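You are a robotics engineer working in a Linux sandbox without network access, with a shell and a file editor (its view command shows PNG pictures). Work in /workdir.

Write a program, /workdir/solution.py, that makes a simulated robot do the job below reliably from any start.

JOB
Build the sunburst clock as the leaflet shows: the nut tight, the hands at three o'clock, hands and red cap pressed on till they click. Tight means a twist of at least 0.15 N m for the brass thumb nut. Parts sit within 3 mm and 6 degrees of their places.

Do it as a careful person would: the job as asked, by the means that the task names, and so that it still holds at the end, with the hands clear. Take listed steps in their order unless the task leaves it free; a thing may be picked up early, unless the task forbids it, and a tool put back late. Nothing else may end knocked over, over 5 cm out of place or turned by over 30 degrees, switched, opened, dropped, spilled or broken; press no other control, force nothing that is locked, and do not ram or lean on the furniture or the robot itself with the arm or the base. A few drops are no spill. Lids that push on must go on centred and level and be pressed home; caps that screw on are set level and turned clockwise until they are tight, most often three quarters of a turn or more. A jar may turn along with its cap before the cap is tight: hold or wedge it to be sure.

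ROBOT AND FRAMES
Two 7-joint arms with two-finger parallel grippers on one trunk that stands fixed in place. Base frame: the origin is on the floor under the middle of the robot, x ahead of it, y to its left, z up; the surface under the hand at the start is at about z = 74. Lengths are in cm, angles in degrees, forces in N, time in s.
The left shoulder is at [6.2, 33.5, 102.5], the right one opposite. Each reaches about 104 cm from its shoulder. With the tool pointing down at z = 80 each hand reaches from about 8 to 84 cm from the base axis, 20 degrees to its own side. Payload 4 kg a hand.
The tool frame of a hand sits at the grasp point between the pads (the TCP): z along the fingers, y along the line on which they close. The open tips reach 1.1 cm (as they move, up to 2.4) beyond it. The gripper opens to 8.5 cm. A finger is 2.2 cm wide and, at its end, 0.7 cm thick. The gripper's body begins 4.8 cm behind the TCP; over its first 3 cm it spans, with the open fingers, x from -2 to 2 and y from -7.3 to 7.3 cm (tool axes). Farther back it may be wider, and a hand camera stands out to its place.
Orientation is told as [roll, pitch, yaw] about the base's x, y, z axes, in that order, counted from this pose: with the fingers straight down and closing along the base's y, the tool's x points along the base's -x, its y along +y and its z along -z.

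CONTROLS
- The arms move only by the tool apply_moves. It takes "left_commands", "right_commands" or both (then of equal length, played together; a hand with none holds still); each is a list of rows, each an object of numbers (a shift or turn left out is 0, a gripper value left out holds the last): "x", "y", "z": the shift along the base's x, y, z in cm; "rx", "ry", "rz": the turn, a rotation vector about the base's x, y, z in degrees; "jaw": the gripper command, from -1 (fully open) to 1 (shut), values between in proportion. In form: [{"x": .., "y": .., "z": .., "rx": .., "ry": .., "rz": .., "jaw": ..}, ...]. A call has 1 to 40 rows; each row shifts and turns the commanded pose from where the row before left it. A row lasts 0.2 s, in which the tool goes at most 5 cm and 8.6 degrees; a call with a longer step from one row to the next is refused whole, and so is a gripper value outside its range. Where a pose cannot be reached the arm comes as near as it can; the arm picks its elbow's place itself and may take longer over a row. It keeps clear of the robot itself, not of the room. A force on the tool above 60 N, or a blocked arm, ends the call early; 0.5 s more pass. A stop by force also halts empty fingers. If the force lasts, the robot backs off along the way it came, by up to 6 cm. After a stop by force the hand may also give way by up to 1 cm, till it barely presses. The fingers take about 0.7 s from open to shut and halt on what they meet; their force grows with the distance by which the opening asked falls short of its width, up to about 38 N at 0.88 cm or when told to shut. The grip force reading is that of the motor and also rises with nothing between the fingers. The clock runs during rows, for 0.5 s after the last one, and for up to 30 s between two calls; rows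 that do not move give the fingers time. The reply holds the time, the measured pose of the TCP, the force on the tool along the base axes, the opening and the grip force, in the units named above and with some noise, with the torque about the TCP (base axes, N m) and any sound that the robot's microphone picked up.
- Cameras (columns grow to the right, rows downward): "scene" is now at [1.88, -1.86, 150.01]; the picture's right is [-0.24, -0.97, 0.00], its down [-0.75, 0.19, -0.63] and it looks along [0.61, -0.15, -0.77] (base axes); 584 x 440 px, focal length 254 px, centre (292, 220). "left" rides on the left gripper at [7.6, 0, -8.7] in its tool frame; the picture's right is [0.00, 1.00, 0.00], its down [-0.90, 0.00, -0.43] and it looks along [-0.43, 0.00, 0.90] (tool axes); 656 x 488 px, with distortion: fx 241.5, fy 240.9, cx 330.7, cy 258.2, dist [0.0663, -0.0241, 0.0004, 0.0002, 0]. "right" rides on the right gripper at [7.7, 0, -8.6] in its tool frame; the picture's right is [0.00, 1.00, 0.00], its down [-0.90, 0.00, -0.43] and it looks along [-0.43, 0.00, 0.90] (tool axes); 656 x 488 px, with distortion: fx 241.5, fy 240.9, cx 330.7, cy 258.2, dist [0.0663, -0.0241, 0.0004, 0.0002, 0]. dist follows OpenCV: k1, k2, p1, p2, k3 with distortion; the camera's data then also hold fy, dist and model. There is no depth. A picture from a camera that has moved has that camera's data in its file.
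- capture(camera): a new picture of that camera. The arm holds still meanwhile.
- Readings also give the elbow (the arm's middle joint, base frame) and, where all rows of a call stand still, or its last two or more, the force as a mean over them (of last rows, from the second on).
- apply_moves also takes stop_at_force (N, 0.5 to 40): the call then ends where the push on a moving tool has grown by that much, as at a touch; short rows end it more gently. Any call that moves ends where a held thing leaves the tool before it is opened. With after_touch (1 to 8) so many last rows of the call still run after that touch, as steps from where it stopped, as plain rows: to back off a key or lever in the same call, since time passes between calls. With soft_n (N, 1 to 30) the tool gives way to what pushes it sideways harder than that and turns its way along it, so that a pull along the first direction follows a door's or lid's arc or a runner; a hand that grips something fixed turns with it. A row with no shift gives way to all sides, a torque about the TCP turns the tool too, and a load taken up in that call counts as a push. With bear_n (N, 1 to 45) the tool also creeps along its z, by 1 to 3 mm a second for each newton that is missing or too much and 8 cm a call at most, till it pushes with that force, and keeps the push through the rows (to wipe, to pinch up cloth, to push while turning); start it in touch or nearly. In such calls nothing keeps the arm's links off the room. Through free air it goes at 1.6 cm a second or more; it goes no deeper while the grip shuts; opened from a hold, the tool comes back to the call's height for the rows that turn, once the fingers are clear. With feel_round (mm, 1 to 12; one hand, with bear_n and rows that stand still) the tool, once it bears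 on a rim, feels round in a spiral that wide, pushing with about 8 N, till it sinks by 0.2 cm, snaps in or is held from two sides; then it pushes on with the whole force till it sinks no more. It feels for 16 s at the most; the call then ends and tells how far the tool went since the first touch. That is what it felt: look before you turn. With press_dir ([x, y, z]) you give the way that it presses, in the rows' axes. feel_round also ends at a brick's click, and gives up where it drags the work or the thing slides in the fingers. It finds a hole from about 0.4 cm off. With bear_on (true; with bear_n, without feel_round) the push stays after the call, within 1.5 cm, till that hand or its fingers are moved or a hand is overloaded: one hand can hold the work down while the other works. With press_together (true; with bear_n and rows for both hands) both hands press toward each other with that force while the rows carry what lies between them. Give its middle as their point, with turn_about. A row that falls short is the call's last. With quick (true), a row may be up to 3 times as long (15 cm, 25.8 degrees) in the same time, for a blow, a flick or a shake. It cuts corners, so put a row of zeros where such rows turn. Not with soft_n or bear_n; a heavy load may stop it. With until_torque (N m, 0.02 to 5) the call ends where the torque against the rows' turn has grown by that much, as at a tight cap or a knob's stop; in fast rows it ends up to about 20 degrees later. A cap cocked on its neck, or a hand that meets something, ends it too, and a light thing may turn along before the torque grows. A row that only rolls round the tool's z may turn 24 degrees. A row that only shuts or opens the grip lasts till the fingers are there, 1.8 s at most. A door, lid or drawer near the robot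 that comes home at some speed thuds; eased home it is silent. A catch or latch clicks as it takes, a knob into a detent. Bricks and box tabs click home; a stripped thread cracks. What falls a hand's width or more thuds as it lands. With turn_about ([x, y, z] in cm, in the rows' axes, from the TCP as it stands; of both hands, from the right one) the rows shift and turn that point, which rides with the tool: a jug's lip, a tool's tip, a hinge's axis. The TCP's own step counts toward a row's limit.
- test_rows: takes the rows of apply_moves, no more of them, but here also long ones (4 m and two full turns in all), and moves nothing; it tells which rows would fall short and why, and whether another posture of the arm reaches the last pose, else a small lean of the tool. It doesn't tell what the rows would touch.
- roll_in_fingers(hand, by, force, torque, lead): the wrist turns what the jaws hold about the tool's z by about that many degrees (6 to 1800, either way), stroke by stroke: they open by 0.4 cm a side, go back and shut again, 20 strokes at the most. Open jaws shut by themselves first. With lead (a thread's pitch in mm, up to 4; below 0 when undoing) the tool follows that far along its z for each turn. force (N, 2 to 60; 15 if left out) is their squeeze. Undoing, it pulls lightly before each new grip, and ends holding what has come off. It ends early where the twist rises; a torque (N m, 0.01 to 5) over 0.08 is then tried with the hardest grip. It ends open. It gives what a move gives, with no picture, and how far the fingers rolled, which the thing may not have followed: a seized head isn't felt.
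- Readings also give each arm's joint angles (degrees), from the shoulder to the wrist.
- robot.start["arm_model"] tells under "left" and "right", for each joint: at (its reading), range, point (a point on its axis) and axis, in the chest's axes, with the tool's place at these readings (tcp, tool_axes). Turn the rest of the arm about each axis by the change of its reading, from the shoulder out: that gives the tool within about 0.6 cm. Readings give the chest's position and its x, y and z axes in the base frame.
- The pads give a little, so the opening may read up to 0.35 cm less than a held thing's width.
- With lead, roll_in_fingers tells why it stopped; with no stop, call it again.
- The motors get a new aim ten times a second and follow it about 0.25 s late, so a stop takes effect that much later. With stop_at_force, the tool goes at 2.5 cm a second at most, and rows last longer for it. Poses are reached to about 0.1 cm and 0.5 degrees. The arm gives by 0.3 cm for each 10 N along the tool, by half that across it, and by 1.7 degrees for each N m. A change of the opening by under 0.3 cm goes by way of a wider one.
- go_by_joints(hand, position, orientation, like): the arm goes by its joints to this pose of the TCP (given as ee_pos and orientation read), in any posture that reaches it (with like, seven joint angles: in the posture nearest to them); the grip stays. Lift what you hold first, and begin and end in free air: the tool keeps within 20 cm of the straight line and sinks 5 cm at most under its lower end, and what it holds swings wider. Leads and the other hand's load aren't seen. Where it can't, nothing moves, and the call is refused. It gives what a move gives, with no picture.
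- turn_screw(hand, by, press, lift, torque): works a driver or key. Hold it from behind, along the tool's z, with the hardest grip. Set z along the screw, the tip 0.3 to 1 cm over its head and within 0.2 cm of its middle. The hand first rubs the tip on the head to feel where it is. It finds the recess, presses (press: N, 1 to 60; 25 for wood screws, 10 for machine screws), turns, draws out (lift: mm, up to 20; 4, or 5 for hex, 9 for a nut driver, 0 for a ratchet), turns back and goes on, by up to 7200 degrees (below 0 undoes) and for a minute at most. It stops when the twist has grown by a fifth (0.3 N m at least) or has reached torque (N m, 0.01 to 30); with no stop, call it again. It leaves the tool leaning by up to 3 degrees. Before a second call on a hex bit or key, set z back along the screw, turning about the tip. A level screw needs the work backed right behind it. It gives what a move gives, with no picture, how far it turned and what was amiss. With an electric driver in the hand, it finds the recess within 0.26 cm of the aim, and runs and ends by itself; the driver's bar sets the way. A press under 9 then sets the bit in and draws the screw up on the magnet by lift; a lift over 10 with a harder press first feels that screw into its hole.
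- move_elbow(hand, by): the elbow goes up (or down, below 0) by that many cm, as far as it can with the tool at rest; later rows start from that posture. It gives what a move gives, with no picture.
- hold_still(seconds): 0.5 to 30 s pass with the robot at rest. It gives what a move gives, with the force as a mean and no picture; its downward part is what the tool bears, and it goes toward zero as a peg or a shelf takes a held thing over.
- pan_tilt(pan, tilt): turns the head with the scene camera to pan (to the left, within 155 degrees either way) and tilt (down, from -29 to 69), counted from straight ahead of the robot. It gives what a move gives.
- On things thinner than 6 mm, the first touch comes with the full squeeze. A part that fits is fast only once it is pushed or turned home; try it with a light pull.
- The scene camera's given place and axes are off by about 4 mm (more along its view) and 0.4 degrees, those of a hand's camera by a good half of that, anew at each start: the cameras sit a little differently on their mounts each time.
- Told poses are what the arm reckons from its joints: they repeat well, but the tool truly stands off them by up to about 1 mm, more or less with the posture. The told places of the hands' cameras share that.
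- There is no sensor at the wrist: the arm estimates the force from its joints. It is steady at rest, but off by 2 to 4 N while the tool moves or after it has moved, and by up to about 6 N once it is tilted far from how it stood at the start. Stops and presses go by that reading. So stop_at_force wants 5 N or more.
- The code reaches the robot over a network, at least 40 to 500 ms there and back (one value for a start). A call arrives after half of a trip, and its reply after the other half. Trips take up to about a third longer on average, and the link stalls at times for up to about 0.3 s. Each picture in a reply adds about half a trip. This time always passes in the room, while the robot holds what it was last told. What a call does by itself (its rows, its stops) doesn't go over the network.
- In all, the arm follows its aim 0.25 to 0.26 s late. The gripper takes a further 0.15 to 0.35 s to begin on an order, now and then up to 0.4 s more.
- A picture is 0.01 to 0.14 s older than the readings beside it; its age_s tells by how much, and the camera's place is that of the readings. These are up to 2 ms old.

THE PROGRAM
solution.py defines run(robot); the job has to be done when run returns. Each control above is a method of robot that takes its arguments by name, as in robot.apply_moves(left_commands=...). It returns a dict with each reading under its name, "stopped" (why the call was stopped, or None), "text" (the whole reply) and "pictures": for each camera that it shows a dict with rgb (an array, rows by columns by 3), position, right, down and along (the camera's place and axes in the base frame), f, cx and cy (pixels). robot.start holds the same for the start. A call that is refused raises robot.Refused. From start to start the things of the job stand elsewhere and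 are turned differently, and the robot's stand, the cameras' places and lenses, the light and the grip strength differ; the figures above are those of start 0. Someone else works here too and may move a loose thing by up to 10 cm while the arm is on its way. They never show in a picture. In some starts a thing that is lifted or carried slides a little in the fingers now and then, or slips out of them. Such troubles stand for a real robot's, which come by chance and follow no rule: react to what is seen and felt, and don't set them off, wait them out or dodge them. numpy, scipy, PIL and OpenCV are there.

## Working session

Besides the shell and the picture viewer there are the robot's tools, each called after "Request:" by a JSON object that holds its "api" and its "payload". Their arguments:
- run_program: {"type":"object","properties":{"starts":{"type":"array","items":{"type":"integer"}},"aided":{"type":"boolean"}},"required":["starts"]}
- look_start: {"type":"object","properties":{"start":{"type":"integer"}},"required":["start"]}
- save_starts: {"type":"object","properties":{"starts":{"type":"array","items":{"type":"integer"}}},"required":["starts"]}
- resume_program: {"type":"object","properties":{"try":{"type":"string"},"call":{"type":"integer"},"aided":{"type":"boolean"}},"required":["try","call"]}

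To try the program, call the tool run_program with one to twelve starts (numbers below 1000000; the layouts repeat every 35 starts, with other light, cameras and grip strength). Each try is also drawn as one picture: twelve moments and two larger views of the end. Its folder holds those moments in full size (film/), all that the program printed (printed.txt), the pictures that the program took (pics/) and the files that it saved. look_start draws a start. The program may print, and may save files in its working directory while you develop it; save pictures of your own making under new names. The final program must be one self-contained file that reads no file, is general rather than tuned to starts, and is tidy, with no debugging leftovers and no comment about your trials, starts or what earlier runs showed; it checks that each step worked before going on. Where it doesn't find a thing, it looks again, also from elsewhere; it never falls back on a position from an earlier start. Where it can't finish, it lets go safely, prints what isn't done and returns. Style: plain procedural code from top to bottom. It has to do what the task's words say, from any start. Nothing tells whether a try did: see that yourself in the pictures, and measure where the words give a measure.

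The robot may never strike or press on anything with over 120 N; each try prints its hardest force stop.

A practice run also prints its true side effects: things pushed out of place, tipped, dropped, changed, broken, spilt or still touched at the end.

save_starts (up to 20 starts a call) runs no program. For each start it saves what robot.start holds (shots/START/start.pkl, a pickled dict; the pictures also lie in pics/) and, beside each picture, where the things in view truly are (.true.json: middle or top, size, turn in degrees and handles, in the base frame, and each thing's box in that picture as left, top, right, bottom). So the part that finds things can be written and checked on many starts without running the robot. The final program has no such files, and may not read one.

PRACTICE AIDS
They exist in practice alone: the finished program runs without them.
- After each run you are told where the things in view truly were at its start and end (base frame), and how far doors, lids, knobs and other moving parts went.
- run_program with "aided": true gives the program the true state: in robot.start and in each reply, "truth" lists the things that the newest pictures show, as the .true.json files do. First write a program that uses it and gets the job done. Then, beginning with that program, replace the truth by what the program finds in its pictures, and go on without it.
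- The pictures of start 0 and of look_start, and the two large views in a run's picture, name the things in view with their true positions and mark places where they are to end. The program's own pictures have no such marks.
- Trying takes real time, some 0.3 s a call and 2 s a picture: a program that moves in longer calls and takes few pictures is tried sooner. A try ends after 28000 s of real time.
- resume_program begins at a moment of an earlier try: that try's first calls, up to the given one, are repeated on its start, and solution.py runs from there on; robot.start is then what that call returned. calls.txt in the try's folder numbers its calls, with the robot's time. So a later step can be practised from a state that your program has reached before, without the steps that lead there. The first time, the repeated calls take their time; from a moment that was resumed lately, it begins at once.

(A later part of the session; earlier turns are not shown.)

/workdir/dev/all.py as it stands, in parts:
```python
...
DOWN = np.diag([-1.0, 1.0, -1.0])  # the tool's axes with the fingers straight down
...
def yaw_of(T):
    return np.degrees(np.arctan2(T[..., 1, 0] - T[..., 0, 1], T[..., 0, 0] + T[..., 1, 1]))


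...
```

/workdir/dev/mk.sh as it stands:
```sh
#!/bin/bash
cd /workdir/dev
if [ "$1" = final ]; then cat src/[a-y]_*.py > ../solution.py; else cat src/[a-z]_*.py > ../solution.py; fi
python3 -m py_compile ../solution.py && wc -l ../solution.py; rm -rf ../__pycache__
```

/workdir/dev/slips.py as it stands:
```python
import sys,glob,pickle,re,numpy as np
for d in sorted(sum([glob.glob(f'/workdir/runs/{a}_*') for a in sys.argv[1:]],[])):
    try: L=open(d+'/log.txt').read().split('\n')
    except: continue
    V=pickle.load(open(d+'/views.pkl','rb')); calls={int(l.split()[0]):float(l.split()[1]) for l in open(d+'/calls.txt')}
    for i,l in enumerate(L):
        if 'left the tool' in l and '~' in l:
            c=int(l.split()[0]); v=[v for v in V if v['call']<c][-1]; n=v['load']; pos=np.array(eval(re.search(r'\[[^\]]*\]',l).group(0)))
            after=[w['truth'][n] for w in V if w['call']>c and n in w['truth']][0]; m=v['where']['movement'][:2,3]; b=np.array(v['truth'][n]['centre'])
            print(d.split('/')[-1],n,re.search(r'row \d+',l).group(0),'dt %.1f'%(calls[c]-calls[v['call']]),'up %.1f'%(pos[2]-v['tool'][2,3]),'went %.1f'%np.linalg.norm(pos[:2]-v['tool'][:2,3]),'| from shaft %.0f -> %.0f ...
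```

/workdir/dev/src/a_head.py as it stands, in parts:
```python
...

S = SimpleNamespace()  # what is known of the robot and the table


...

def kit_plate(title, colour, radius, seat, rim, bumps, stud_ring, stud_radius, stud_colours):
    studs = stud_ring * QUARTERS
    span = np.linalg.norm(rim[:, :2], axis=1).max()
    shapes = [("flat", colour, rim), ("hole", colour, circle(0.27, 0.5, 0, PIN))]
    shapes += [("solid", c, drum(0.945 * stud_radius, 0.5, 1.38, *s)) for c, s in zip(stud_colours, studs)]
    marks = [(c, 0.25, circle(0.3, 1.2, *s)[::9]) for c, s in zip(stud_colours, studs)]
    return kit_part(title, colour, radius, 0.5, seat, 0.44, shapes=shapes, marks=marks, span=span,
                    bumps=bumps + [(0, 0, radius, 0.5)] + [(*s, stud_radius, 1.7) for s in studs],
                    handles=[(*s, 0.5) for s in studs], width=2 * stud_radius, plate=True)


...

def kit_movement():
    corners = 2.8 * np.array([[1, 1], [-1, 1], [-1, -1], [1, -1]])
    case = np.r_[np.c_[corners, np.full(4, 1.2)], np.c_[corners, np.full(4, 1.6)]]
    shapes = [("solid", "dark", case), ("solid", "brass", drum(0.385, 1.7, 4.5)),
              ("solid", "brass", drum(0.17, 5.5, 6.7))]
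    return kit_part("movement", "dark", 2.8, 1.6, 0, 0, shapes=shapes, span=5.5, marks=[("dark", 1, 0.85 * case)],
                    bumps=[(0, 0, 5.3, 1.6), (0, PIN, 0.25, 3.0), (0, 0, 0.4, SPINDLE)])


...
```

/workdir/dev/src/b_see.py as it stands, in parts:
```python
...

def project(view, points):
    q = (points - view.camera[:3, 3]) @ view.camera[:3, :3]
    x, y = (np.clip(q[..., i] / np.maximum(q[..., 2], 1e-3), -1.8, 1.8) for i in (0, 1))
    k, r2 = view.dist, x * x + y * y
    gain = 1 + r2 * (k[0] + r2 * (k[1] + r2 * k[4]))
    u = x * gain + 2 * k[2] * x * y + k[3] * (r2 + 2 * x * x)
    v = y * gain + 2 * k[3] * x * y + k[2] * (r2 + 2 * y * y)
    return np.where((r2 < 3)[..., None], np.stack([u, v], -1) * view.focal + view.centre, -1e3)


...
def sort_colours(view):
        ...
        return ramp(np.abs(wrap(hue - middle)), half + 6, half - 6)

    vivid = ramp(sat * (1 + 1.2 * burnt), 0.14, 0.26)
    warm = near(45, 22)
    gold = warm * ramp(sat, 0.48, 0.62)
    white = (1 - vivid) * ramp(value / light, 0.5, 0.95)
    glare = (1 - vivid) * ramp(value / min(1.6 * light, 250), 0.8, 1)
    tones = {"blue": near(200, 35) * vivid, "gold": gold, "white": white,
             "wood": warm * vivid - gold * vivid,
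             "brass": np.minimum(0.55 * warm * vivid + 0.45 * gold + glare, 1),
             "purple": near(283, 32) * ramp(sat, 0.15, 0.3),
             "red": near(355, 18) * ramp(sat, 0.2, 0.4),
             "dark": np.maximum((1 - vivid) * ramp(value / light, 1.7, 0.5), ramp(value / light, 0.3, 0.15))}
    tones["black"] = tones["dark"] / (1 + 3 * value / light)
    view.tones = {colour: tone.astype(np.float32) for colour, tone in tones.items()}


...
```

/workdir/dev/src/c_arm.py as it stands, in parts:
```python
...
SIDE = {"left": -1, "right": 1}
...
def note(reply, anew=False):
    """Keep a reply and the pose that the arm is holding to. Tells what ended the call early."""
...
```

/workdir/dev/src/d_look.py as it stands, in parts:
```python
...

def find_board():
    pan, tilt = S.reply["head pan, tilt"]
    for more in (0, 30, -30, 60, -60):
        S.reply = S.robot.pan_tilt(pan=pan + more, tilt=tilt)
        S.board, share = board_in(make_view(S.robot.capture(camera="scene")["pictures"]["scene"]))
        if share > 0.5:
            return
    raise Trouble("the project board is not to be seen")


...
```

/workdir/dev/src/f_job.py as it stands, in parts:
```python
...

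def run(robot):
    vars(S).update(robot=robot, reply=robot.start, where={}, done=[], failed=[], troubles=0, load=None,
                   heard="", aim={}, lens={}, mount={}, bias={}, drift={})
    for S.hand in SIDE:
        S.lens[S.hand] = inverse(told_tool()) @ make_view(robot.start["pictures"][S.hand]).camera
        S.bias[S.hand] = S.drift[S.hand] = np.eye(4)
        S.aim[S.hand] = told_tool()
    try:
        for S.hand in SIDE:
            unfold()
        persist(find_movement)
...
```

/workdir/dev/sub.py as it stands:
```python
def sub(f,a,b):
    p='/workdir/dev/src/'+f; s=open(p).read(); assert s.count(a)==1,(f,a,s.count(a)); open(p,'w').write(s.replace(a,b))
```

```bash
cd /workdir/dev; python3 - <<'E'
from sub import sub
sub('b_see.py','''             "wood": warm * vivid - gold * vivid,
''','')
sub('a_head.py','''S = SimpleNamespace()  # what is known of the robot and the table
''','''# What is known of the robot and the table:
#   hand, main: the arm in use and the one that does most of the work; reply, heard: its readings and sounds
#   aim: the pose each arm holds to; lens, mount: its camera as told and that camera's correction
#   bias, drift: how far its readings are off in all, and as last seen
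#   board, where: poses of the board and the parts; done: the parts mounted so far
#   load, hold: the part in the fingers and its pose in the tool's frame
#   failed: grasps that did not work; troubles: mishaps in the present step
S = SimpleNamespace()
''')
sub('a_head.py','''stud_ring, stud_radius, stud_colours):
''','''stud_ring, stud_radius, stud_colours):
    """A disc that goes over the shaft and the pin; the fingers take it by one of its four studs."""
''')
sub('a_head.py','''def kit_movement():
''','''def kit_movement():
    """The movement's case with the shaft and the pin that stand on it."""
''')
sub('b_see.py','''def project(view, points):
''','''def project(view, points):
    """The pixels of points in the base frame."""
''')
sub('d_look.py','''def find_board():
''','''def find_board():
    """Turn the head till the board is seen."""
''')
sub('f_job.py','''def run(robot):
''','''def run(robot):
    """Find the kit, clear the room that the sunburst needs, mount the parts in order and check the clock."""
''')
E
cd ..; dev/mk.sh final; sed -n 824,828p solution.py; awk 'length>115{print FNR": "$0}' solution.py
```

```text
1357 ../solution.py
        note(S.robot.go_by_joints(hand=S.hand, position=rest[:3, 3].tolist(),
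                                  orientation=[0, 0, float(yaw_of(rest[:3, :3] @ DOWN))],
                                  like=[float(SIDE[S.hand] * bearing), 16, 0, 100, 0, 64, float(roll - 180)]), True)
    except S.robot.Refused:
        move(rest, 4, 8)
826:                                   like=[float(SIDE[S.hand] * bearing), 16, 0, 100, 0, 64, float(roll - 180)]), True)
```

```bash
cd /workdir/dev; python3 - <<'E'
from sub import sub
sub('c_arm.py','''    try:
        note(S.robot.go_by_joints(hand=S.hand, position=rest[:3, 3].tolist(),
                                  orientation=[0, 0, float(yaw_of(rest[:3, :3] @ DOWN))],
                                  like=[float(SIDE[S.hand] * bearing), 16, 0, 100, 0, 64, float(roll - 180)]), True)
''','''    joints = [float(SIDE[S.hand] * bearing), 16, 0, 100, 0, 64, float(roll - 180)]
    try:
        note(S.robot.go_by_joints(hand=S.hand, position=rest[:3, 3].tolist(), like=joints,
                                  orientation=[0, 0, float(yaw_of(rest[:3, :3] @ DOWN))]), True)
''')
E
python3 slips.py 012 016 019 025 026 036 037 2>&1 | cut -c1-150
```

```text
016_start2 sunburst row 13 dt 3.3 up 8.7 went 6.1 | from shaft 22 -> 17 moved 4.9 tilt 0 z 75.7
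016_start3 cap row 8 dt 2.7 up 1.5 went 6.1 | from shaft 38 -> 38 moved 0.1 tilt 0 z 75.4
016_start4 sunburst row 14 dt 3.7 up 4.3 went 6.0 | from shaft 20 -> 18 moved 1.9 tilt 0 z 75.7
016_start4 sunburst row 15 dt 4.0 up 9.0 went 6.5 | from shaft 18 -> 15 moved 3.9 tilt 0 z 75.7
016_start4 nut row 15 dt 3.9 up 3.2 went 15.7 | from shaft 37 -> 28 moved 9.2 tilt 0 z 75.2
016_start5 face row 18 dt 4.1 up 3.4 went 19.9 | from shaft 40 -> 29 moved 10.7 tilt 0 z 75.7
025_start10 minute row 15 dt 4.2 up 4.4 went 16.3 | from shaft 27 -> 18 moved 9.5 tilt 0 z 75.2
025_start11 minute row 15 dt 3.9 up 4.0 went 16.8 | from shaft 30 -> 19 moved 10.9 tilt 0 z 75.2
025_start12 nut row 17 dt 3.9 up 4.9 went 18.2 | from shaft 28 -> 16 moved 11.9 tilt 0 z 75.2
025_start13 sunburst row 10 dt 3.5 up 2.4 went 9.6 | from shaft 31 -> 28 moved 2.9 tilt 0 z 75.7
025_start16 face row 11 dt 3.6 up 6.4 went 10.4 | from shaft 22 -> 17 moved 4.7 tilt 0 z 75.7
025_start16 ring row 10 dt 2.5 up 1.1 went 5.2 | from shaft 34 -> 33 moved 1.5 tilt 0 z 75.2
025_start16 ring row 8 dt 2.2 up 1.4 went 6.0 | from shaft 33 -> 33 moved 0.1 tilt 0 z 75.2
026_start18 ring row 19 dt 4.5 up 5.2 went 22.2 | from shaft 32 -> 16 moved 15.8 tilt 0 z 75.2
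026_start18 nut row 14 dt 3.4 up 3.2 went 14.1 | from shaft 35 -> 27 moved 7.5 tilt 0 z 75.2
026_start21 sunburst row 14 dt 4.5 up 2.7 went 2.9 | from shaft 34 -> 30 moved 4.3 tilt 0 z 75.7
026_start28 sunburst row 10 dt 3.5 up 8.1 went 9.4 | from shaft 23 -> 20 moved 2.6 tilt 0 z 75.7
036_start219 sunburst row 10 dt 3.8 up 1.8 went 8.8 | from shaft 34 -> 31 moved 3.4 tilt 0 z 75.7
036_start219 sunburst row 10 dt 3.6 up 1.7 went 5.9 | from shaft 31 -> 30 moved 1.3 tilt 0 z 75.7
036_start226 sunburst row 13 dt 4.4 up 4.8 went 13.2 | from shaft 31 -> 24 moved 6.9 tilt 0 z 75.7
036_start226 sunburst row 14 dt 4.3 up 8.7 went 14.6 | from shaft 24 -> 15 moved 9.4 tilt 0 z 75.7
037_start1011 nut row 15 dt 3.9 up 4.6 went 16.5 | from shaft 27 -> 18 moved 9.8 tilt 0 z 75.2
037_start1011 minute row 16 dt 4.4 up 3.9 went 13.8 | from shaft 29 -> 19 moved 10.0 tilt 0 z 75.2
037_start1017 nut row 11 dt 2.8 up 1.8 went 10.2 | from shaft 41 -> 36 moved 5.2 tilt 0 z 75.2
037_start1017 minute row 15 dt 3.7 up 3.7 went 13.7 | from shaft 28 -> 19 moved 8.5 tilt 0 z 75.2
```

```bash
cd /workdir; dev/mk.sh final; cp solution.py dev/final_038.py; rm -rf dev/src_038; cp -r dev/src dev/src_038; tail -5 solution.py
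```

```text
1357 ../solution.py
    except (Trouble, robot.Refused) as trouble:
        print(f"Not done: {', '.join(PARTS[name].title for name in ORDER if name not in S.done)}; {trouble}.")
    if "movement" in S.where:
        with suppress(Trouble, robot.Refused):
            go_to_see(seat_of("cap")[:3, 3], 180, [4, 0, 16])
```

Request:
{"api": "run_program", "payload": {"starts": [5005,5006,5007,5008,5009,5022,5023,5024,5025,5026,5027,5028]}}

```text
start 5005: the program ran to its end; ended at 796 s after 317 calls; force stops 0; side effects: none; picture: runs/038_start5005/film.png
truly, at the start (base frame, cm): gold sunburst middle [95.5, 4.6, 75.7], turned -52.0 degrees; marble clock face middle [62.1, -37.1, 75.7], turned 148.0 degrees; purple spacer ring middle [45.7, -18.7, 75.2], turned -41.0 degrees; brass thumb nut middle [44.1, -36.9, 75.2], turned 71.0 degrees; short hour hand middle [54.6, -16.7, 75.2], turned -58.0 degrees; long minute hand middle [47.5, -27.1, 75.2], turned -135.0 degrees; red shaft cap middle [39.1, -23.3, 75.4], turned -47.0 degrees
truly, at the end (base frame, cm): gold sunburst middle [72.5, -15.9, 77.3], turned -137.0 degrees; marble clock face middle [72.5, -15.9, 77.8], turned -136.0 degrees; purple spacer ring middle [72.5, -15.9, 77.8], turned -43.0 degrees; brass thumb nut middle [72.5, -15.9, 78.7], turned 45.0 degrees; short hour hand middle [71.5, -16.9, 79.8], turned -136.0 degrees; long minute hand middle [74.1, -17.5, 80.7], turned -136.0 degrees; red shaft cap middle [72.5, -15.9, 81.7], turned -47.0 degrees; clock movement middle [72.5, -15.9, 78.3], turned -135.0 degrees; blue project board middle [71.1, -14.5, 75.0], turned -135.0 degrees; clock leaflet middle [87.8, -41.2, 87.3], turned -138.0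 degrees

start 5006: the program ran to its end; ended at 770 s after 271 calls; force stops 0; side effects: none; picture: runs/038_start5006/film.png
truly, at the start (base frame, cm): gold sunburst middle [67.8, 73.0, 75.7], turned 69.0 degrees; marble clock face middle [71.5, 35.8, 75.7], turned -88.0 degrees; purple spacer ring middle [50.2, 10.8, 75.2], turned -103.0 degrees; brass thumb nut middle [62.7, 10.7, 75.2], turned 51.0 degrees; short hour hand middle [53.9, 30.9, 75.2], turned -161.0 degrees; long minute hand middle [59.5, 21.5, 75.2], turned 122.0 degrees; red shaft cap middle [58.3, 7.2, 74.9], turned -17.0 degrees; blue project board middle [65.5, 50.0, 75.0], turned -90.0 degrees; clock movement middle [67.5, 50.0, 78.3], turned -90.0 degrees
truly, at the end (base frame, cm): gold sunburst middle [67.6, 50.0, 77.3], turned -90.0 degrees; marble clock face middle [67.5, 50.0, 77.8], turned -90.0 degrees; purple spacer ring middle [67.5, 50.0, 77.8], turned -105.0 degrees; brass thumb nut middle [67.5, 50.0, 78.7], turned 37.0 degrees; short hour hand middle [67.5, 48.6, 79.8], turned -90.0 degrees; long minute hand middle [69.8, 50.0, 80.7], turned -91.0 degrees; red shaft cap middle [67.5, 50.0, 81.7], turned -17.0 degrees; blue project board middle [65.5, 50.0, 75.0], turned -90.0 degrees; clock leaflet middle [97.0, 42.3, 87.3], turned -84.0 degrees

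start 5007: the program ran to its end; ended at 1017 s after 334 calls; force stops 0; side effects: none; picture: runs/038_start5007/film.png
truly, at the start (base frame, cm): gold sunburst middle [95.0, 10.4, 75.7], turned 4.0 degrees; marble clock face middle [68.1, -27.9, 75.7], turned -139.0 degrees; purple spacer ring middle [62.6, -16.1, 75.2], turned 119.0 degrees; brass thumb nut middle [44.3, -46.1, 75.2], turned 112.0 degrees; short hour hand middle [53.9, -18.4, 75.2], turned -64.0 degrees; long minute hand middle [44.7, -19.4, 75.2], turned -26.0 degrees; red shaft cap middle [35.3, -28.9, 75.4], turned -57.0 degrees; clock movement middle [72.5, -15.9, 78.3], turned -135.0 degrees; blue project board middle [71.1, -14.5, 75.0], turned -135.0 degrees
truly, at the end (base frame, cm): gold sunburst middle [72.5, -16.0, 77.3], turned -138.0 degrees; marble clock face middle [72.5, -16.0, 77.8], turned -138.0 degrees; purple spacer ring middle [72.5, -16.0, 77.8], turned 116.0 degrees; brass thumb nut middle [72.5, -16.0, 78.7], turned 63.0 degrees; short hour hand middle [71.4, -16.9, 79.8], turned -137.0 degrees; long minute hand middle [74.0, -17.6, 80.7], turned -137.0 degrees; red shaft cap middle [72.5, -16.0, 81.7], turned -61.0 degrees; clock movement middle [72.5, -16.0, 78.3], turned -135.0 degrees; blue project board middle [71.1, -14.5, 75.0], turned -135.0 degrees; clock leaflet middle [99.6, -29.8, 87.3], turned -128.0 degrees

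start 5008: the program ran to its end; ended at 771 s after 267 calls; force stops 0; side effects: none; picture: runs/038_start5008/film.png
truly, at the start (base frame, cm): gold sunburst middle [62.8, 61.2, 75.7], turned 9.0 degrees; marble clock face middle [65.8, 20.7, 75.7], turned 29.0 degrees; purple spacer ring middle [75.7, 6.8, 75.2], turned 37.0 degrees; brass thumb nut middle [64.4, 8.3, 75.2], turned 151.0 degrees; short hour hand middle [45.9, 21.5, 75.2], turned 98.0 degrees; long minute hand middle [48.8, 14.7, 75.2], turned -4.0 degrees; red shaft cap middle [57.9, 2.7, 75.4], turned -172.0 degrees; clock movement middle [62.5, 40.0, 78.3], turned -90.0 degrees; blue project board middle [60.5, 40.0, 75.0], turned -90.0 degrees
truly, at the end (base frame, cm): gold sunburst middle [62.5, 40.0, 77.3], turned -91.0 degrees; marble clock face middle [62.5, 40.1, 77.8], turned -91.0 degrees; purple spacer ring middle [62.5, 40.1, 77.8], turned 34.0 degrees; brass thumb nut middle [62.5, 40.0, 78.7], turned 139.0 degrees; short hour hand middle [62.5, 38.6, 79.8], turned -90.0 degrees; long minute hand middle [64.8, 40.0, 80.7], turned -90.0 degrees; red shaft cap middle [62.5, 40.0, 81.7], turned 175.0 degrees; blue project board middle [60.5, 40.0, 75.0], turned -90.0 degrees; clock leaflet middle [93.4, 43.4, 87.3], turned -92.0 degrees

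start 5009: the program ran to its end; ended at 815 s after 295 calls; force stops 0; side effects: none; picture: runs/038_start5009/film.png
truly, at the start (base frame, cm): gold sunburst middle [97.2, 10.2, 75.7], turned 84.0 degrees; marble clock face middle [59.6, -29.5, 75.7], turned -120.0 degrees; purple spacer ring middle [45.7, -46.1, 75.2], turned 178.0 degrees; brass thumb nut middle [43.1, -38.3, 75.2], turned 44.0 degrees; short hour hand middle [51.7, -11.6, 75.2], turned 177.0 degrees; long minute hand middle [45.9, -25.6, 75.2], turned -69.0 degrees; red shaft cap middle [37.5, -27.9, 75.4], turned -7.0 degrees; blue project board middle [71.1, -14.5, 75.0], turned -135.0 degrees; clock movement middle [72.5, -15.9, 78.3], turned -135.0 degrees
truly, at the end (base frame, cm): gold sunburst middle [72.5, -15.9, 77.3], turned -137.0 degrees; marble clock face middle [72.5, -15.9, 77.8], turned -137.0 degrees; purple spacer ring middle [72.5, -15.9, 77.8], turned 177.0 degrees; brass thumb nut middle [72.5, -15.9, 78.7], turned 28.0 degrees; short hour hand middle [71.5, -16.9, 79.8], turned -136.0 degrees; long minute hand middle [74.1, -17.6, 80.7], turned -136.0 degrees; red shaft cap middle [72.5, -15.9, 81.7], turned -3.0 degrees; clock movement middle [72.5, -15.9, 78.3], turned -135.0 degrees; blue project board middle [71.1, -14.5, 75.0], turned -135.0 degrees; clock leaflet middle [97.8, -34.5, 87.3], turned -141.0 degrees

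start 5022: the program ran to its end; ended at 693 s after 263 calls; force stops 0; side effects: none; picture: runs/038_start5022/film.png
truly, at the start (base frame, cm): gold sunburst middle [61.2, 62.2, 75.7], turned 115.0 degrees; marble clock face middle [69.5, 21.4, 75.7], turned 107.0 degrees; purple spacer ring middle [76.5, 2.3, 75.2], turned 159.0 degrees; brass thumb nut middle [59.2, 8.0, 75.2], turned -58.0 degrees; short hour hand middle [50.6, 26.8, 75.2], turned -93.0 degrees; long minute hand middle [44.9, 16.0, 75.2], turned 159.0 degrees; red shaft cap middle [54.6, 0.4, 75.4], turned 120.0 degrees; clock movement middle [62.5, 40.0, 78.3], turned -90.0 degrees; blue project board middle [60.5, 40.0, 75.0], turned -90.0 degrees
truly, at the end (base frame, cm): gold sunburst middle [62.5, 40.0, 77.3], turned -92.0 degrees; marble clock face middle [62.5, 40.1, 77.8], turned -92.0 degrees; purple spacer ring middle [62.5, 40.0, 77.8], turned 161.0 degrees; brass thumb nut middle [62.5, 40.0, 78.7], turned -71.0 degrees; short hour hand middle [62.5, 38.6, 79.8], turned -91.0 degrees; long minute hand middle [64.7, 40.0, 80.7], turned -91.0 degrees; red shaft cap middle [62.5, 40.0, 81.7], turned 119.0 degrees; blue project board middle [60.5, 40.0, 75.0], turned -90.0 degrees; clock leaflet middle [91.5, 39.0, 87.3], turned -84.0 degrees

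start 5023: the program ran to its end; ended at 764 s after 282 calls; force stops 0; side effects: none; picture: runs/038_start5023/film.png
truly, at the start (base frame, cm): gold sunburst middle [92.8, 4.4, 75.7], turned 20.0 degrees; marble clock face middle [60.8, -34.7, 75.7], turned -120.0 degrees; purple spacer ring middle [44.2, -47.6, 75.1], turned -24.0 degrees; brass thumb nut middle [52.9, -44.3, 75.2], turned 0.0 degrees; short hour hand middle [58.5, -15.6, 75.2], turned 115.0 degrees; long minute hand middle [44.5, -27.8, 75.2], turned 59.0 degrees; red shaft cap middle [37.4, -33.3, 75.4], turned -19.0 degrees; blue project board middle [71.1, -14.5, 75.0], turned -135.0 degrees; clock movement middle [72.5, -15.9, 78.3], turned -135.0 degrees; clock leaflet middle [91.6, -39.4, 87.3], turned -128.0 degrees
truly, at the end (base frame, cm): gold sunburst middle [72.4, -15.9, 77.3], turned -136.0 degrees; marble clock face middle [72.4, -15.9, 77.8], turned -136.0 degrees; purple spacer ring middle [72.4, -15.9, 77.8], turned -24.0 degrees; brass thumb nut middle [72.4, -15.9, 78.7], turned -20.0 degrees; short hour hand middle [71.4, -16.9, 79.8], turned -135.0 degrees; long minute hand middle [74.0, -17.5, 80.7], turned -135.0 degrees; red shaft cap middle [72.4, -15.9, 81.7], turned -19.0 degrees; clock movement middle [72.4, -15.9, 78.3], turned -135.0 degrees; blue project board middle [71.1, -14.5, 75.0], turned -135.0 degrees; clock leaflet middle [91.6, -39.4, 87.3], turned -128.0 degrees

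start 5024: the program ran to its end; ended at 719 s after 270 calls; force stops 0; side effects: none; picture: runs/038_start5024/film.png
truly, at the start (base frame, cm): gold sunburst middle [62.1, 75.6, 75.7], turned 107.0 degrees; marble clock face middle [65.9, 34.1, 75.7], turned -124.0 degrees; purple spacer ring middle [63.9, 5.8, 74.4], turned 11.0 degrees; brass thumb nut middle [68.9, 16.4, 75.2], turned -65.0 degrees; short hour hand middle [50.5, 32.8, 75.2], turned -179.0 degrees; long minute hand middle [51.7, 24.6, 75.2], turned -145.0 degrees; red shaft cap middle [58.9, 6.7, 74.6], turned 54.0 degrees; blue project board middle [65.5, 50.0, 75.0], turned -90.0 degrees; clock movement middle [67.5, 50.0, 78.3], turned -90.0 degrees
truly, at the end (base frame, cm): gold sunburst middle [67.5, 50.0, 77.3], turned -92.0 degrees; marble clock face middle [67.5, 50.0, 77.8], turned -92.0 degrees; purple spacer ring middle [67.5, 50.0, 77.8], turned -37.0 degrees; brass thumb nut middle [67.5, 50.0, 78.7], turned -82.0 degrees; short hour hand middle [67.5, 48.6, 79.8], turned -91.0 degrees; long minute hand middle [69.8, 50.0, 80.7], turned -91.0 degrees; red shaft cap middle [67.5, 50.0, 81.7], turned 53.0 degrees; blue project board middle [65.5, 50.0, 75.0], turned -90.0 degrees; clock leaflet middle [95.9, 54.8, 87.3], turned -96.0 degrees

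start 5025: the program ran to its end; ended at 753 s after 285 calls; force stops 0; side effects: none; picture: runs/038_start5025/film.png
truly, at the start (base frame, cm): gold sunburst middle [62.4, 80.3, 75.7], turned -2.0 degrees; marble clock face middle [72.6, 42.3, 75.7], turned -61.0 degrees; purple spacer ring middle [60.6, 18.9, 75.2], turned 44.0 degrees; brass thumb nut middle [66.7, 24.5, 75.2], turned 106.0 degrees; short hour hand middle [59.8, 33.0, 75.2], turned 93.0 degrees; long minute hand middle [59.1, 26.5, 75.2], turned -91.0 degrees; red shaft cap middle [57.5, 14.3, 75.4], turned 94.0 degrees; blue project board middle [65.5, 55.0, 75.0], turned -90.0 degrees; clock movement middle [67.5, 55.0, 78.3], turned -90.0 degrees
truly, at the end (base frame, cm): gold sunburst middle [67.5, 55.1, 77.3], turned -92.0 degrees; marble clock face middle [67.5, 55.1, 77.8], turned -92.0 degrees; purple spacer ring middle [67.6, 55.1, 77.8], turned 42.0 degrees; brass thumb nut middle [67.5, 55.0, 78.7], turned 89.0 degrees; short hour hand middle [67.5, 53.6, 79.8], turned -91.0 degrees; long minute hand middle [69.8, 55.0, 80.7], turned -91.0 degrees; red shaft cap middle [67.5, 55.0, 81.7], turned 94.0 degrees; blue project board middle [65.5, 55.0, 75.0], turned -90.0 degrees; clock leaflet middle [98.0, 56.7, 87.3], turned -96.0 degrees

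start 5026: the program ran to its end; ended at 859 s after 328 calls; force stops 0; side effects: none; picture: runs/038_start5026/film.png
truly, at the start (base frame, cm): gold sunburst middle [95.0, 9.5, 75.7], turned 14.0 degrees; marble clock face middle [63.1, -32.0, 75.7], turned -180.0 degrees; purple spacer ring middle [32.3, -37.0, 74.8], turned -28.0 degrees; brass thumb nut middle [52.2, -41.6, 75.2], turned -23.0 degrees; short hour hand middle [50.9, -13.4, 75.2], turned 127.0 degrees; long minute hand middle [45.3, -20.2, 75.2], turned 146.0 degrees; red shaft cap middle [41.1, -37.4, 75.4], turned -47.0 degrees; clock movement middle [72.5, -15.9, 78.3], turned -135.0 degrees; blue project board middle [71.1, -14.5, 75.0], turned -135.0 degrees; clock leaflet middle [89.4, -40.7, 87.3], turned -137.0 degrees
truly, at the end (base frame, cm): gold sunburst middle [72.5, -15.9, 77.3], turned -137.0 degrees; marble clock face middle [72.5, -15.9, 77.8], turned -137.0 degrees; purple spacer ring middle [72.5, -15.9, 77.8], turned -31.0 degrees; brass thumb nut middle [72.5, -15.9, 78.7], turned -52.0 degrees; short hour hand middle [71.5, -16.9, 79.8], turned -136.0 degrees; long minute hand middle [74.1, -17.5, 80.7], turned -135.0 degrees; red shaft cap middle [72.5, -15.9, 81.7], turned -48.0 degrees; clock movement middle [72.5, -15.9, 78.3], turned -135.0 degrees; blue project board middle [71.1, -14.5, 75.0], turned -135.0 degrees; clock leaflet middle [89.4, -40.7, 87.3], turned -137.0 degrees

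start 5027: the program ran to its end; ended at 763 s after 282 calls; force stops 0; side effects: none; picture: runs/038_start5027/film.png
truly, at the start (base frame, cm): gold sunburst middle [62.3, 60.1, 75.7], turned -36.0 degrees; marble clock face middle [69.2, 23.6, 75.7], turned 0.0 degrees; purple spacer ring middle [73.5, -4.5, 74.4], turned 161.0 degrees; brass thumb nut middle [67.2, 7.2, 75.2], turned -156.0 degrees; short hour hand middle [47.8, 28.9, 75.2], turned -179.0 degrees; long minute hand middle [49.5, 8.0, 75.2], turned 127.0 degrees; red shaft cap middle [57.0, 3.4, 75.4], turned -122.0 degrees; clock movement middle [62.5, 40.0, 78.3], turned -90.0 degrees; blue project board middle [60.5, 40.0, 75.0], turned -90.0 degrees
truly, at the end (base frame, cm): gold sunburst middle [62.5, 40.0, 77.3], turned -91.0 degrees; marble clock face middle [62.5, 40.1, 77.8], turned -91.0 degrees; purple spacer ring middle [62.5, 40.0, 77.8], turned 159.0 degrees; brass thumb nut middle [62.5, 40.0, 78.7], turned -170.0 degrees; short hour hand middle [62.5, 38.6, 79.8], turned -91.0 degrees; long minute hand middle [64.8, 40.0, 80.7], turned -91.0 degrees; red shaft cap middle [62.5, 40.0, 81.7], turned -122.0 degrees; blue project board middle [60.5, 40.0, 75.0], turned -90.0 degrees; clock leaflet middle [90.1, 35.8, 87.3], turned -91.0 degrees

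start 5028: the program ran to its end; ended at 787 s after 314 calls; force stops 0; side effects: none; picture: runs/038_start5028/film.png
truly, at the start (base frame, cm): gold sunburst middle [84.9, 4.8, 75.7], turned 98.0 degrees; marble clock face middle [60.0, -29.9, 75.7], turned 125.0 degrees; purple spacer ring middle [52.5, -48.5, 75.2], turned 113.0 degrees; brass thumb nut middle [38.7, -40.8, 75.2], turned -69.0 degrees; short hour hand middle [53.8, -14.9, 75.2], turned -95.0 degrees; long minute hand middle [40.6, -26.9, 75.2], turned -159.0 degrees; red shaft cap middle [34.7, -27.8, 75.4], turned -79.0 degrees; blue project board middle [71.1, -14.5, 75.0], turned -135.0 degrees; clock movement middle [72.5, -15.9, 78.3], turned -135.0 degrees
truly, at the end (base frame, cm): gold sunburst middle [72.5, -16.0, 77.3], turned -136.0 degrees; marble clock face middle [72.4, -15.9, 77.8], turned -137.0 degrees; purple spacer ring middle [72.5, -16.0, 77.8], turned 111.0 degrees; brass thumb nut middle [72.5, -16.0, 78.7], turned -81.0 degrees; short hour hand middle [71.5, -16.9, 79.8], turned -137.0 degrees; long minute hand middle [74.0, -17.6, 80.7], turned -136.0 degrees; red shaft cap middle [72.5, -16.0, 81.7], turned -80.0 degrees; clock movement middle [72.5, -16.0, 78.3], turned -135.0 degrees; blue project board middle [71.1, -14.5, 75.0], turned -135.0 degrees; clock leaflet middle [95.4, -34.5, 87.3], turned -144.0 degrees
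```

```bash
cd /workdir/runs; ls 038_start5007; for d in 038_*; do echo -n "$d printed:$(wc -c < $d/printed.txt) rolls:$(grep -c roll_in $d/calls.txt) | "; done; echo; grep -n -B2 -A3 roll_in 038_start5007/calls.txt | cut -d- -f2- | cut -c1-60 | head -50 | tr '\n' ';'
```

```text
calls.txt
film
film.png
pics
printed.txt
solution.py
038_start5005 printed:0 rolls:4 | 038_start5006 printed:0 rolls:4 | 038_start5007 printed:0 rolls:5 | 038_start5008 printed:0 rolls:4 | 038_start5009 printed:0 rolls:4 | 038_start5022 printed:0 rolls:4 | 038_start5023 printed:0 rolls:4 | 038_start5024 printed:0 rolls:4 | 038_start5025 printed:0 rolls:4 | 038_start5026 printed:0 rolls:4 | 038_start5027 printed:0 rolls:4 | 038_start5028 printed:0 rolls:4 | 
191 481.4 s apply_moves;192 483.2 s apply_moves;193:193 532.5 s roll_in_fingers;194 538.5 s apply_moves;195:195 588.1 s roll_in_fingers;196 594.0 s apply_moves;197:197 643.3 s roll_in_fingers;198 649.3 s apply_moves;199:199 661.5 s roll_in_fingers;200 663.2 s apply_moves;201 664.9 s apply_moves;202 668.7 s apply_moves;-;224 715.8 s apply_moves;225 717.6 s apply_moves;226:226 757.3 s roll_in_fingers;227 759.4 s apply_moves;228 761.1 s apply_moves;229 769.6 s apply_moves;
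```

View /workdir/runs/038_start5007/film.png

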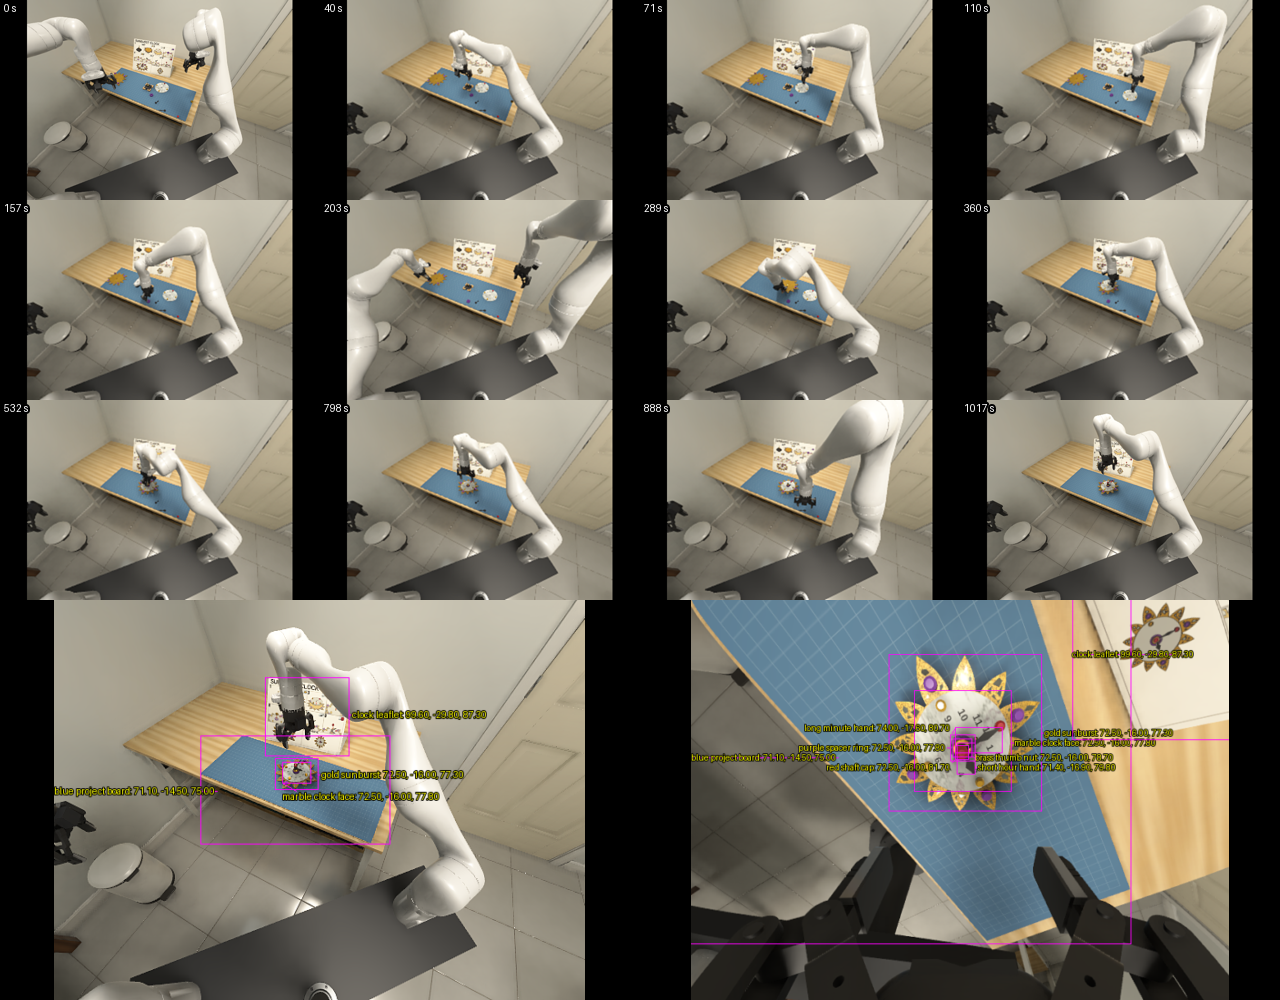

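```bash
cd /workdir; dev/mk.sh; sed -n 184,240p runs/038_start5007/calls.txt | awk '{printf "%s %s %s; ", $1,$2,substr($4,1,5)}'
```

```text
1441 ../solution.py
184 462.6 apply; 185 464.4 apply; 186 464.9 captu; 187 473.2 apply; 188 473.7 captu; 189 475.5 apply; 190 479.8 apply; 191 481.4 apply; 192 483.2 apply; 193 532.5 roll_; 194 538.5 apply; 195 588.1 roll_; 196 594.0 apply; 197 643.3 roll_; 198 649.3 apply; 199 661.5 roll_; 200 663.2 apply; 201 664.9 apply; 202 668.7 apply; 203 670.3 apply; 204 672.5 apply; 205 674.1 apply; 206 677.9 apply; 207 678.4 captu; 208 680.2 apply; 209 684.6 apply; 210 685.0 captu; 211 687.0 apply; 212 691.3 apply; 213 691.8 captu; 214 693.8 apply; 215 698.2 apply; 216 698.7 captu; 217 700.9 apply; 218 705.6 apply; 219 706.1 captu; 220 709.1 apply; 221 710.7 apply; 222 711.1 captu; 223 713.4 apply; 224 715.8 apply; 225 717.6 apply; 226 757.3 roll_; 227 759.4 apply; 228 761.1 apply; 229 769.6 apply; 230 771.2 apply; 231 773.8 apply; 232 775.4 apply; 233 779.7 apply; 234 781.3 apply; 235 783.5 apply; 236 785.0 apply; 237 788.8 apply; 238 789.3 captu; 239 791.1 apply; 240 795.5 apply; 
```

Request:
{"api": "run_program", "payload": {"starts": [5007], "aided": true}}

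```text
start 5007: the program ran to its end; ended at 904 s after 303 calls; force stops 0; side effects: none; picture: runs/039_start5007/film.png
truly, at the start (base frame, cm): gold sunburst middle [95.0, 10.4, 75.7], turned 4.0 degrees; marble clock face middle [68.1, -27.9, 75.7], turned -139.0 degrees; purple spacer ring middle [62.6, -16.1, 75.2], turned 119.0 degrees; brass thumb nut middle [44.3, -46.1, 75.2], turned 112.0 degrees; short hour hand middle [53.9, -18.4, 75.2], turned -64.0 degrees; long minute hand middle [44.7, -19.4, 75.2], turned -26.0 degrees; red shaft cap middle [35.3, -28.9, 75.4], turned -57.0 degrees; clock movement middle [72.5, -15.9, 78.3], turned -135.0 degrees; blue project board middle [71.1, -14.5, 75.0], turned -135.0 degrees
truly, at the end (base frame, cm): gold sunburst middle [72.5, -15.9, 77.3], turned -138.0 degrees; marble clock face middle [72.5, -15.9, 77.8], turned -138.0 degrees; purple spacer ring middle [72.5, -16.0, 77.8], turned 116.0 degrees; brass thumb nut middle [72.5, -16.0, 78.7], turned 105.0 degrees; short hour hand middle [71.4, -16.9, 79.8], turned -138.0 degrees; long minute hand middle [74.0, -17.6, 80.7], turned -137.0 degrees; red shaft cap middle [72.5, -16.0, 81.7], turned -62.0 degrees; clock movement middle [72.5, -16.0, 78.3], turned -135.0 degrees; blue project board middle [71.1, -14.5, 75.0], turned -135.0 degrees; clock leaflet middle [99.6, -29.8, 87.3], turned -128.0 degrees
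done ['sunburst', 'face', 'ring', 'nut', 'hour', 'minute', 'cap'] t 904 cpu 44 calls 303
```

```bash
cd /workdir; cat > solution.py <<'E'
def run(robot):
    r=robot.start
    print({k:r.get(k) for k in ('t','stopped','heard','fingers rolled','right_ee_pos','right_orientation','right_force','right_moment','right_grip_width','right_gripper_force')})
    p=robot.capture(camera='right')
    print([(t['name'][:12],t['centre'],t['yaw'],t['tilt']) for t in p.get('truth') or [] if 'nut' in t['name'] or 'ring' in t['name'] or 'face' in t['name']])
E
```

```text
(no output)
```

Request:
{"api": "resume_program", "payload": {"try": "038_start5007", "call": 199, "aided": true}}

```text
start 5007: the program ran to its end; ended at 662 s after 1 calls; force stops 0; side effects: none; picture: runs/040_start5007/film.png
truly, at the start (base frame, cm): gold sunburst middle [95.0, 10.4, 75.7], turned 4.0 degrees; marble clock face middle [68.1, -27.9, 75.7], turned -139.0 degrees; purple spacer ring middle [62.6, -16.1, 75.2], turned 119.0 degrees; brass thumb nut middle [44.3, -46.1, 75.2], turned 112.0 degrees; short hour hand middle [53.9, -18.4, 75.2], turned -64.0 degrees; long minute hand middle [44.7, -19.4, 75.2], turned -26.0 degrees; red shaft cap middle [35.3, -28.9, 75.4], turned -57.0 degrees; clock movement middle [72.5, -15.9, 78.3], turned -135.0 degrees; blue project board middle [71.1, -14.5, 75.0], turned -135.0 degrees
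truly, at the end (base frame, cm): gold sunburst middle [72.5, -15.9, 77.3], turned -137.0 degrees; marble clock face middle [72.5, -15.9, 77.8], turned -137.0 degrees; purple spacer ring middle [72.5, -15.9, 77.8], turned 117.0 degrees; brass thumb nut middle [72.5, -15.9, 78.7], turned 101.0 degrees; short hour hand middle [53.9, -18.4, 75.2], turned -64.0 degrees; long minute hand middle [44.7, -19.4, 75.2], turned -26.0 degrees; red shaft cap middle [35.3, -28.9, 75.4], turned -57.0 degrees; clock movement middle [72.5, -15.9, 78.3], turned -134.0 degrees; blue project board middle [71.1, -14.5, 75.0], turned -135.0 degrees; clock leaflet middle [99.6, -29.8, 87.3], turned -128.0 degrees
{'t': 661.5, 'stopped': 'the twist at the wrist rose to the torque asked for', 'heard': None, 'fingers rolled': 2.0, 'right_ee_pos': [72.48, -15.91, 80.98], 'right_orientation': [-0.2, 0.0, -158.5], 'right_force': [0.4, 0.0, 1.6], 'right_moment': [-0.01, 0.03, -0.01], 'right_grip_width': 3.56, 'right_gripper_force': 0.1}
[('marble clock', [72.5, -15.9, 77.8], -137.0, 0), ('purple space', [72.5, -15.9, 77.8], 117.0, 0), ('brass thumb ', [72.5, -15.9, 78.7], 101.0, 0), ('long minute ', [44.7, -19.4, 75.2], -26.0, 0)]
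```

Request:
{"api": "resume_program", "payload": {"try": "038_start5007", "call": 202, "aided": true}}

```text
start 5007: the program ran to its end; ended at 670 s after 1 calls; force stops 0; side effects: clock nut is still touched; picture: runs/041_start5007/film.png
truly, at the start (base frame, cm): gold sunburst middle [95.0, 10.4, 75.7], turned 4.0 degrees; marble clock face middle [68.1, -27.9, 75.7], turned -139.0 degrees; purple spacer ring middle [62.6, -16.1, 75.2], turned 119.0 degrees; brass thumb nut middle [44.3, -46.1, 75.2], turned 112.0 degrees; short hour hand middle [53.9, -18.4, 75.2], turned -64.0 degrees; long minute hand middle [44.7, -19.4, 75.2], turned -26.0 degrees; red shaft cap middle [35.3, -28.9, 75.4], turned -57.0 degrees; clock movement middle [72.5, -15.9, 78.3], turned -135.0 degrees; blue project board middle [71.1, -14.5, 75.0], turned -135.0 degrees
truly, at the end (base frame, cm): gold sunburst middle [72.5, -15.9, 77.3], turned -138.0 degrees; marble clock face middle [72.5, -15.9, 77.8], turned -139.0 degrees; purple spacer ring middle [72.5, -15.9, 77.8], turned 116.0 degrees; brass thumb nut middle [72.5, -15.9, 78.7], turned 100.0 degrees; short hour hand middle [53.9, -18.4, 75.2], turned -64.0 degrees; long minute hand middle [44.7, -19.4, 75.2], turned -26.0 degrees; clock movement middle [72.5, -15.9, 78.3], turned -135.0 degrees; blue project board middle [71.1, -14.5, 75.0], turned -135.0 degrees; clock leaflet middle [99.6, -29.8, 87.3], turned -128.0 degrees
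{'t': 668.7, 'stopped': 'stopped in row 9 (right hand): the torque grew by the amount asked; the commanded pose is now the measured one', 'heard': None, 'fingers rolled': None, 'right_ee_pos': [72.51, -15.91, 80.99], 'right_orientation': [-0.2, 0.0, -157.3], 'right_force': [0.5, -0.6, -0.4], 'right_moment': [-0.04, 0.03, 0.07], 'right_grip_width': 2.32, 'right_gripper_force': 22.6}
[('marble clock', [72.5, -15.9, 77.8], -139.0, 0), ('purple space', [72.5, -15.9, 77.8], 116.0, 0), ('brass thumb ', [72.5, -15.9, 78.7], 100.0, 0), ('long minute ', [44.7, -19.4, 75.2], -26.0, 0)]
```

Request:
{"api": "resume_program", "payload": {"try": "038_start5007", "call": 226, "aided": true}}

```text
start 5007: the program ran to its end; ended at 758 s after 1 calls; force stops 0; side effects: none; picture: runs/042_start5007/film.png
truly, at the start (base frame, cm): gold sunburst middle [95.0, 10.4, 75.7], turned 4.0 degrees; marble clock face middle [68.1, -27.9, 75.7], turned -139.0 degrees; purple spacer ring middle [62.6, -16.1, 75.2], turned 119.0 degrees; brass thumb nut middle [44.3, -46.1, 75.2], turned 112.0 degrees; short hour hand middle [53.9, -18.4, 75.2], turned -64.0 degrees; long minute hand middle [44.7, -19.4, 75.2], turned -26.0 degrees; red shaft cap middle [35.3, -28.9, 75.4], turned -57.0 degrees; clock movement middle [72.5, -15.9, 78.3], turned -135.0 degrees; blue project board middle [71.1, -14.5, 75.0], turned -135.0 degrees
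truly, at the end (base frame, cm): gold sunburst middle [72.5, -16.0, 77.3], turned -138.0 degrees; marble clock face middle [72.5, -16.0, 77.8], turned -138.0 degrees; purple spacer ring middle [72.5, -16.0, 77.8], turned 116.0 degrees; brass thumb nut middle [72.5, -16.0, 78.7], turned 63.0 degrees; short hour hand middle [53.9, -18.4, 75.2], turned -64.0 degrees; long minute hand middle [44.7, -19.4, 75.2], turned -26.0 degrees; clock movement middle [72.5, -16.0, 78.3], turned -135.0 degrees; blue project board middle [71.1, -14.5, 75.0], turned -135.0 degrees; clock leaflet middle [99.6, -29.8, 87.3], turned -128.0 degrees
{'t': 757.3, 'stopped': 'the twist at the wrist rose to the torque asked for', 'heard': None, 'fingers rolled': 192.0, 'right_ee_pos': [72.49, -15.96, 80.66], 'right_orientation': [-0.2, -0.2, -165.7], 'right_force': [1.8, -0.6, -1.0], 'right_moment': [0.07, 0.29, -0.02], 'right_grip_width': 3.67, 'right_gripper_force': 0.1}
[('marble clock', [72.5, -16.0, 77.8], -138.0, 0), ('purple space', [72.5, -16.0, 77.8], 116.0, 0), ('brass thumb ', [72.5, -16.0, 78.7], 63.0, 0), ('long minute ', [44.7, -19.4, 75.2], -26.0, 0)]
```

```bash
cd /workdir; cat > solution.py <<'E'
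def run(robot):
    def nut():
        p=robot.capture(camera='right')
        return [(t['yaw']) for t in p.get('truth') or [] if 'nut' in t['name'] or 'face' in t['name'] or 'movement' in t['name']]
    def show(tag,r):
        h=robot.hold_still(seconds=0.6)
        print(tag,'yaw',r['right_orientation'][2],'Mz',r['right_moment'][2],h['right_moment'][2],'g',r['right_gripper_force'],nut(),r.get('heard') or '',r['stopped'] or '')
    robot.apply_moves(right_commands=[{'jaw':0.15}])
    show('open',robot.apply_moves(right_commands=[{'rz':5}]*4+[{}]*2))
    show('open',robot.apply_moves(right_commands=[{'rz':-1}]*4+[{}]*2))
    show('shut',robot.apply_moves(right_commands=[{'jaw':1}]))
    for i in range(16):
        show(i,robot.apply_moves(right_commands=[{'rz':-1}]*4+[{}]*2))
E
```

```text
(no output)
```

Request:
{"api": "resume_program", "payload": {"try": "038_start5007", "call": 202, "aided": true}}

```text
start 5007: the program ran to its end; ended at 754 s after 58 calls; force stops 0; side effects: clock nut is still touched; picture: runs/043_start5007/film.png
truly, at the start (base frame, cm): gold sunburst middle [95.0, 10.4, 75.7], turned 4.0 degrees; marble clock face middle [68.1, -27.9, 75.7], turned -139.0 degrees; purple spacer ring middle [62.6, -16.1, 75.2], turned 119.0 degrees; brass thumb nut middle [44.3, -46.1, 75.2], turned 112.0 degrees; short hour hand middle [53.9, -18.4, 75.2], turned -64.0 degrees; long minute hand middle [44.7, -19.4, 75.2], turned -26.0 degrees; red shaft cap middle [35.3, -28.9, 75.4], turned -57.0 degrees; clock movement middle [72.5, -15.9, 78.3], turned -135.0 degrees; blue project board middle [71.1, -14.5, 75.0], turned -135.0 degrees
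truly, at the end (base frame, cm): gold sunburst middle [72.5, -15.9, 77.3], turned -139.0 degrees; marble clock face middle [72.5, -15.9, 77.8], turned -139.0 degrees; purple spacer ring middle [72.5, -15.9, 77.8], turned 114.0 degrees; brass thumb nut middle [72.5, -15.9, 78.7], turned 95.0 degrees; short hour hand middle [53.9, -18.4, 75.2], turned -64.0 degrees; long minute hand middle [44.7, -19.4, 75.2], turned -26.0 degrees; clock movement middle [72.5, -15.9, 78.3], turned -136.0 degrees; blue project board middle [71.1, -14.5, 75.0], turned -135.0 degrees; clock leaflet middle [99.6, -29.8, 87.3], turned -128.0 degrees
open yaw -137.5 Mz 0.11 0.11 g 0.2 [-139.0, 100.0, -26.0, -135.0]  
open yaw -141.1 Mz 0.1 0.08 g 0.1 [-139.0, 100.0, -26.0, -135.0]  
shut yaw -141.1 Mz 0.11 0.11 g 23.1 [-139.0, 100.0, -26.0, -135.0]  
0 yaw -145.0 Mz 0.13 0.12 g 22.6 [-139.0, 99.0, -26.0, -136.0]  
1 yaw -149.1 Mz 0.1 0.12 g 23.0 [-139.0, 99.0, -26.0, -136.0]  
2 yaw -153.3 Mz 0.08 0.07 g 22.7 [-139.0, 99.0, -26.0, -136.0]  
3 yaw -157.2 Mz 0.25 0.19 g 22.5 [-139.0, 99.0, -26.0, -136.0]  
4 yaw -161.0 Mz 0.23 0.14 g 22.8 [-139.0, 98.0, -26.0, -136.0]  
5 yaw -165.2 Mz 0.22 0.18 g 23.1 [-139.0, 98.0, -26.0, -136.0]  
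6 yaw -169.0 Mz 0.21 0.12 g 23.2 [-139.0, 98.0, -26.0, -136.0]  
7 yaw -173.0 Mz 0.06 0.04 g 22.6 [-139.0, 97.0, -26.0, -136.0]  
8 yaw -177.1 Mz 0.14 0.13 g 22.8 [-139.0, 97.0, -26.0, -136.0]  
9 yaw 178.9 Mz 0.03 0.05 g 22.6 [-139.0, 97.0, -26.0, -136.0]  
10 yaw 174.9 Mz 0.06 0.05 g 22.5 [-139.0, 97.0, -26.0, -136.0]  
11 yaw 170.9 Mz 0.21 0.16 g 23.0 [-139.0, 97.0, -26.0, -136.0]  
12 yaw 167.0 Mz 0.19 0.12 g 23.0 [-139.0, 96.0, -26.0, -136.0]  
13 yaw 163.1 Mz 0.26 0.2 g 23.0 [-139.0, 96.0, -26.0, -136.0]  
14 yaw 158.9 Mz 0.18 0.14 g 22.6 [-139.0, 96.0, -26.0, -136.0]  
15 yaw 154.9 Mz 0.17 0.13 g 22.6 [-139.0, 95.0, -26.0, -136.0]
```

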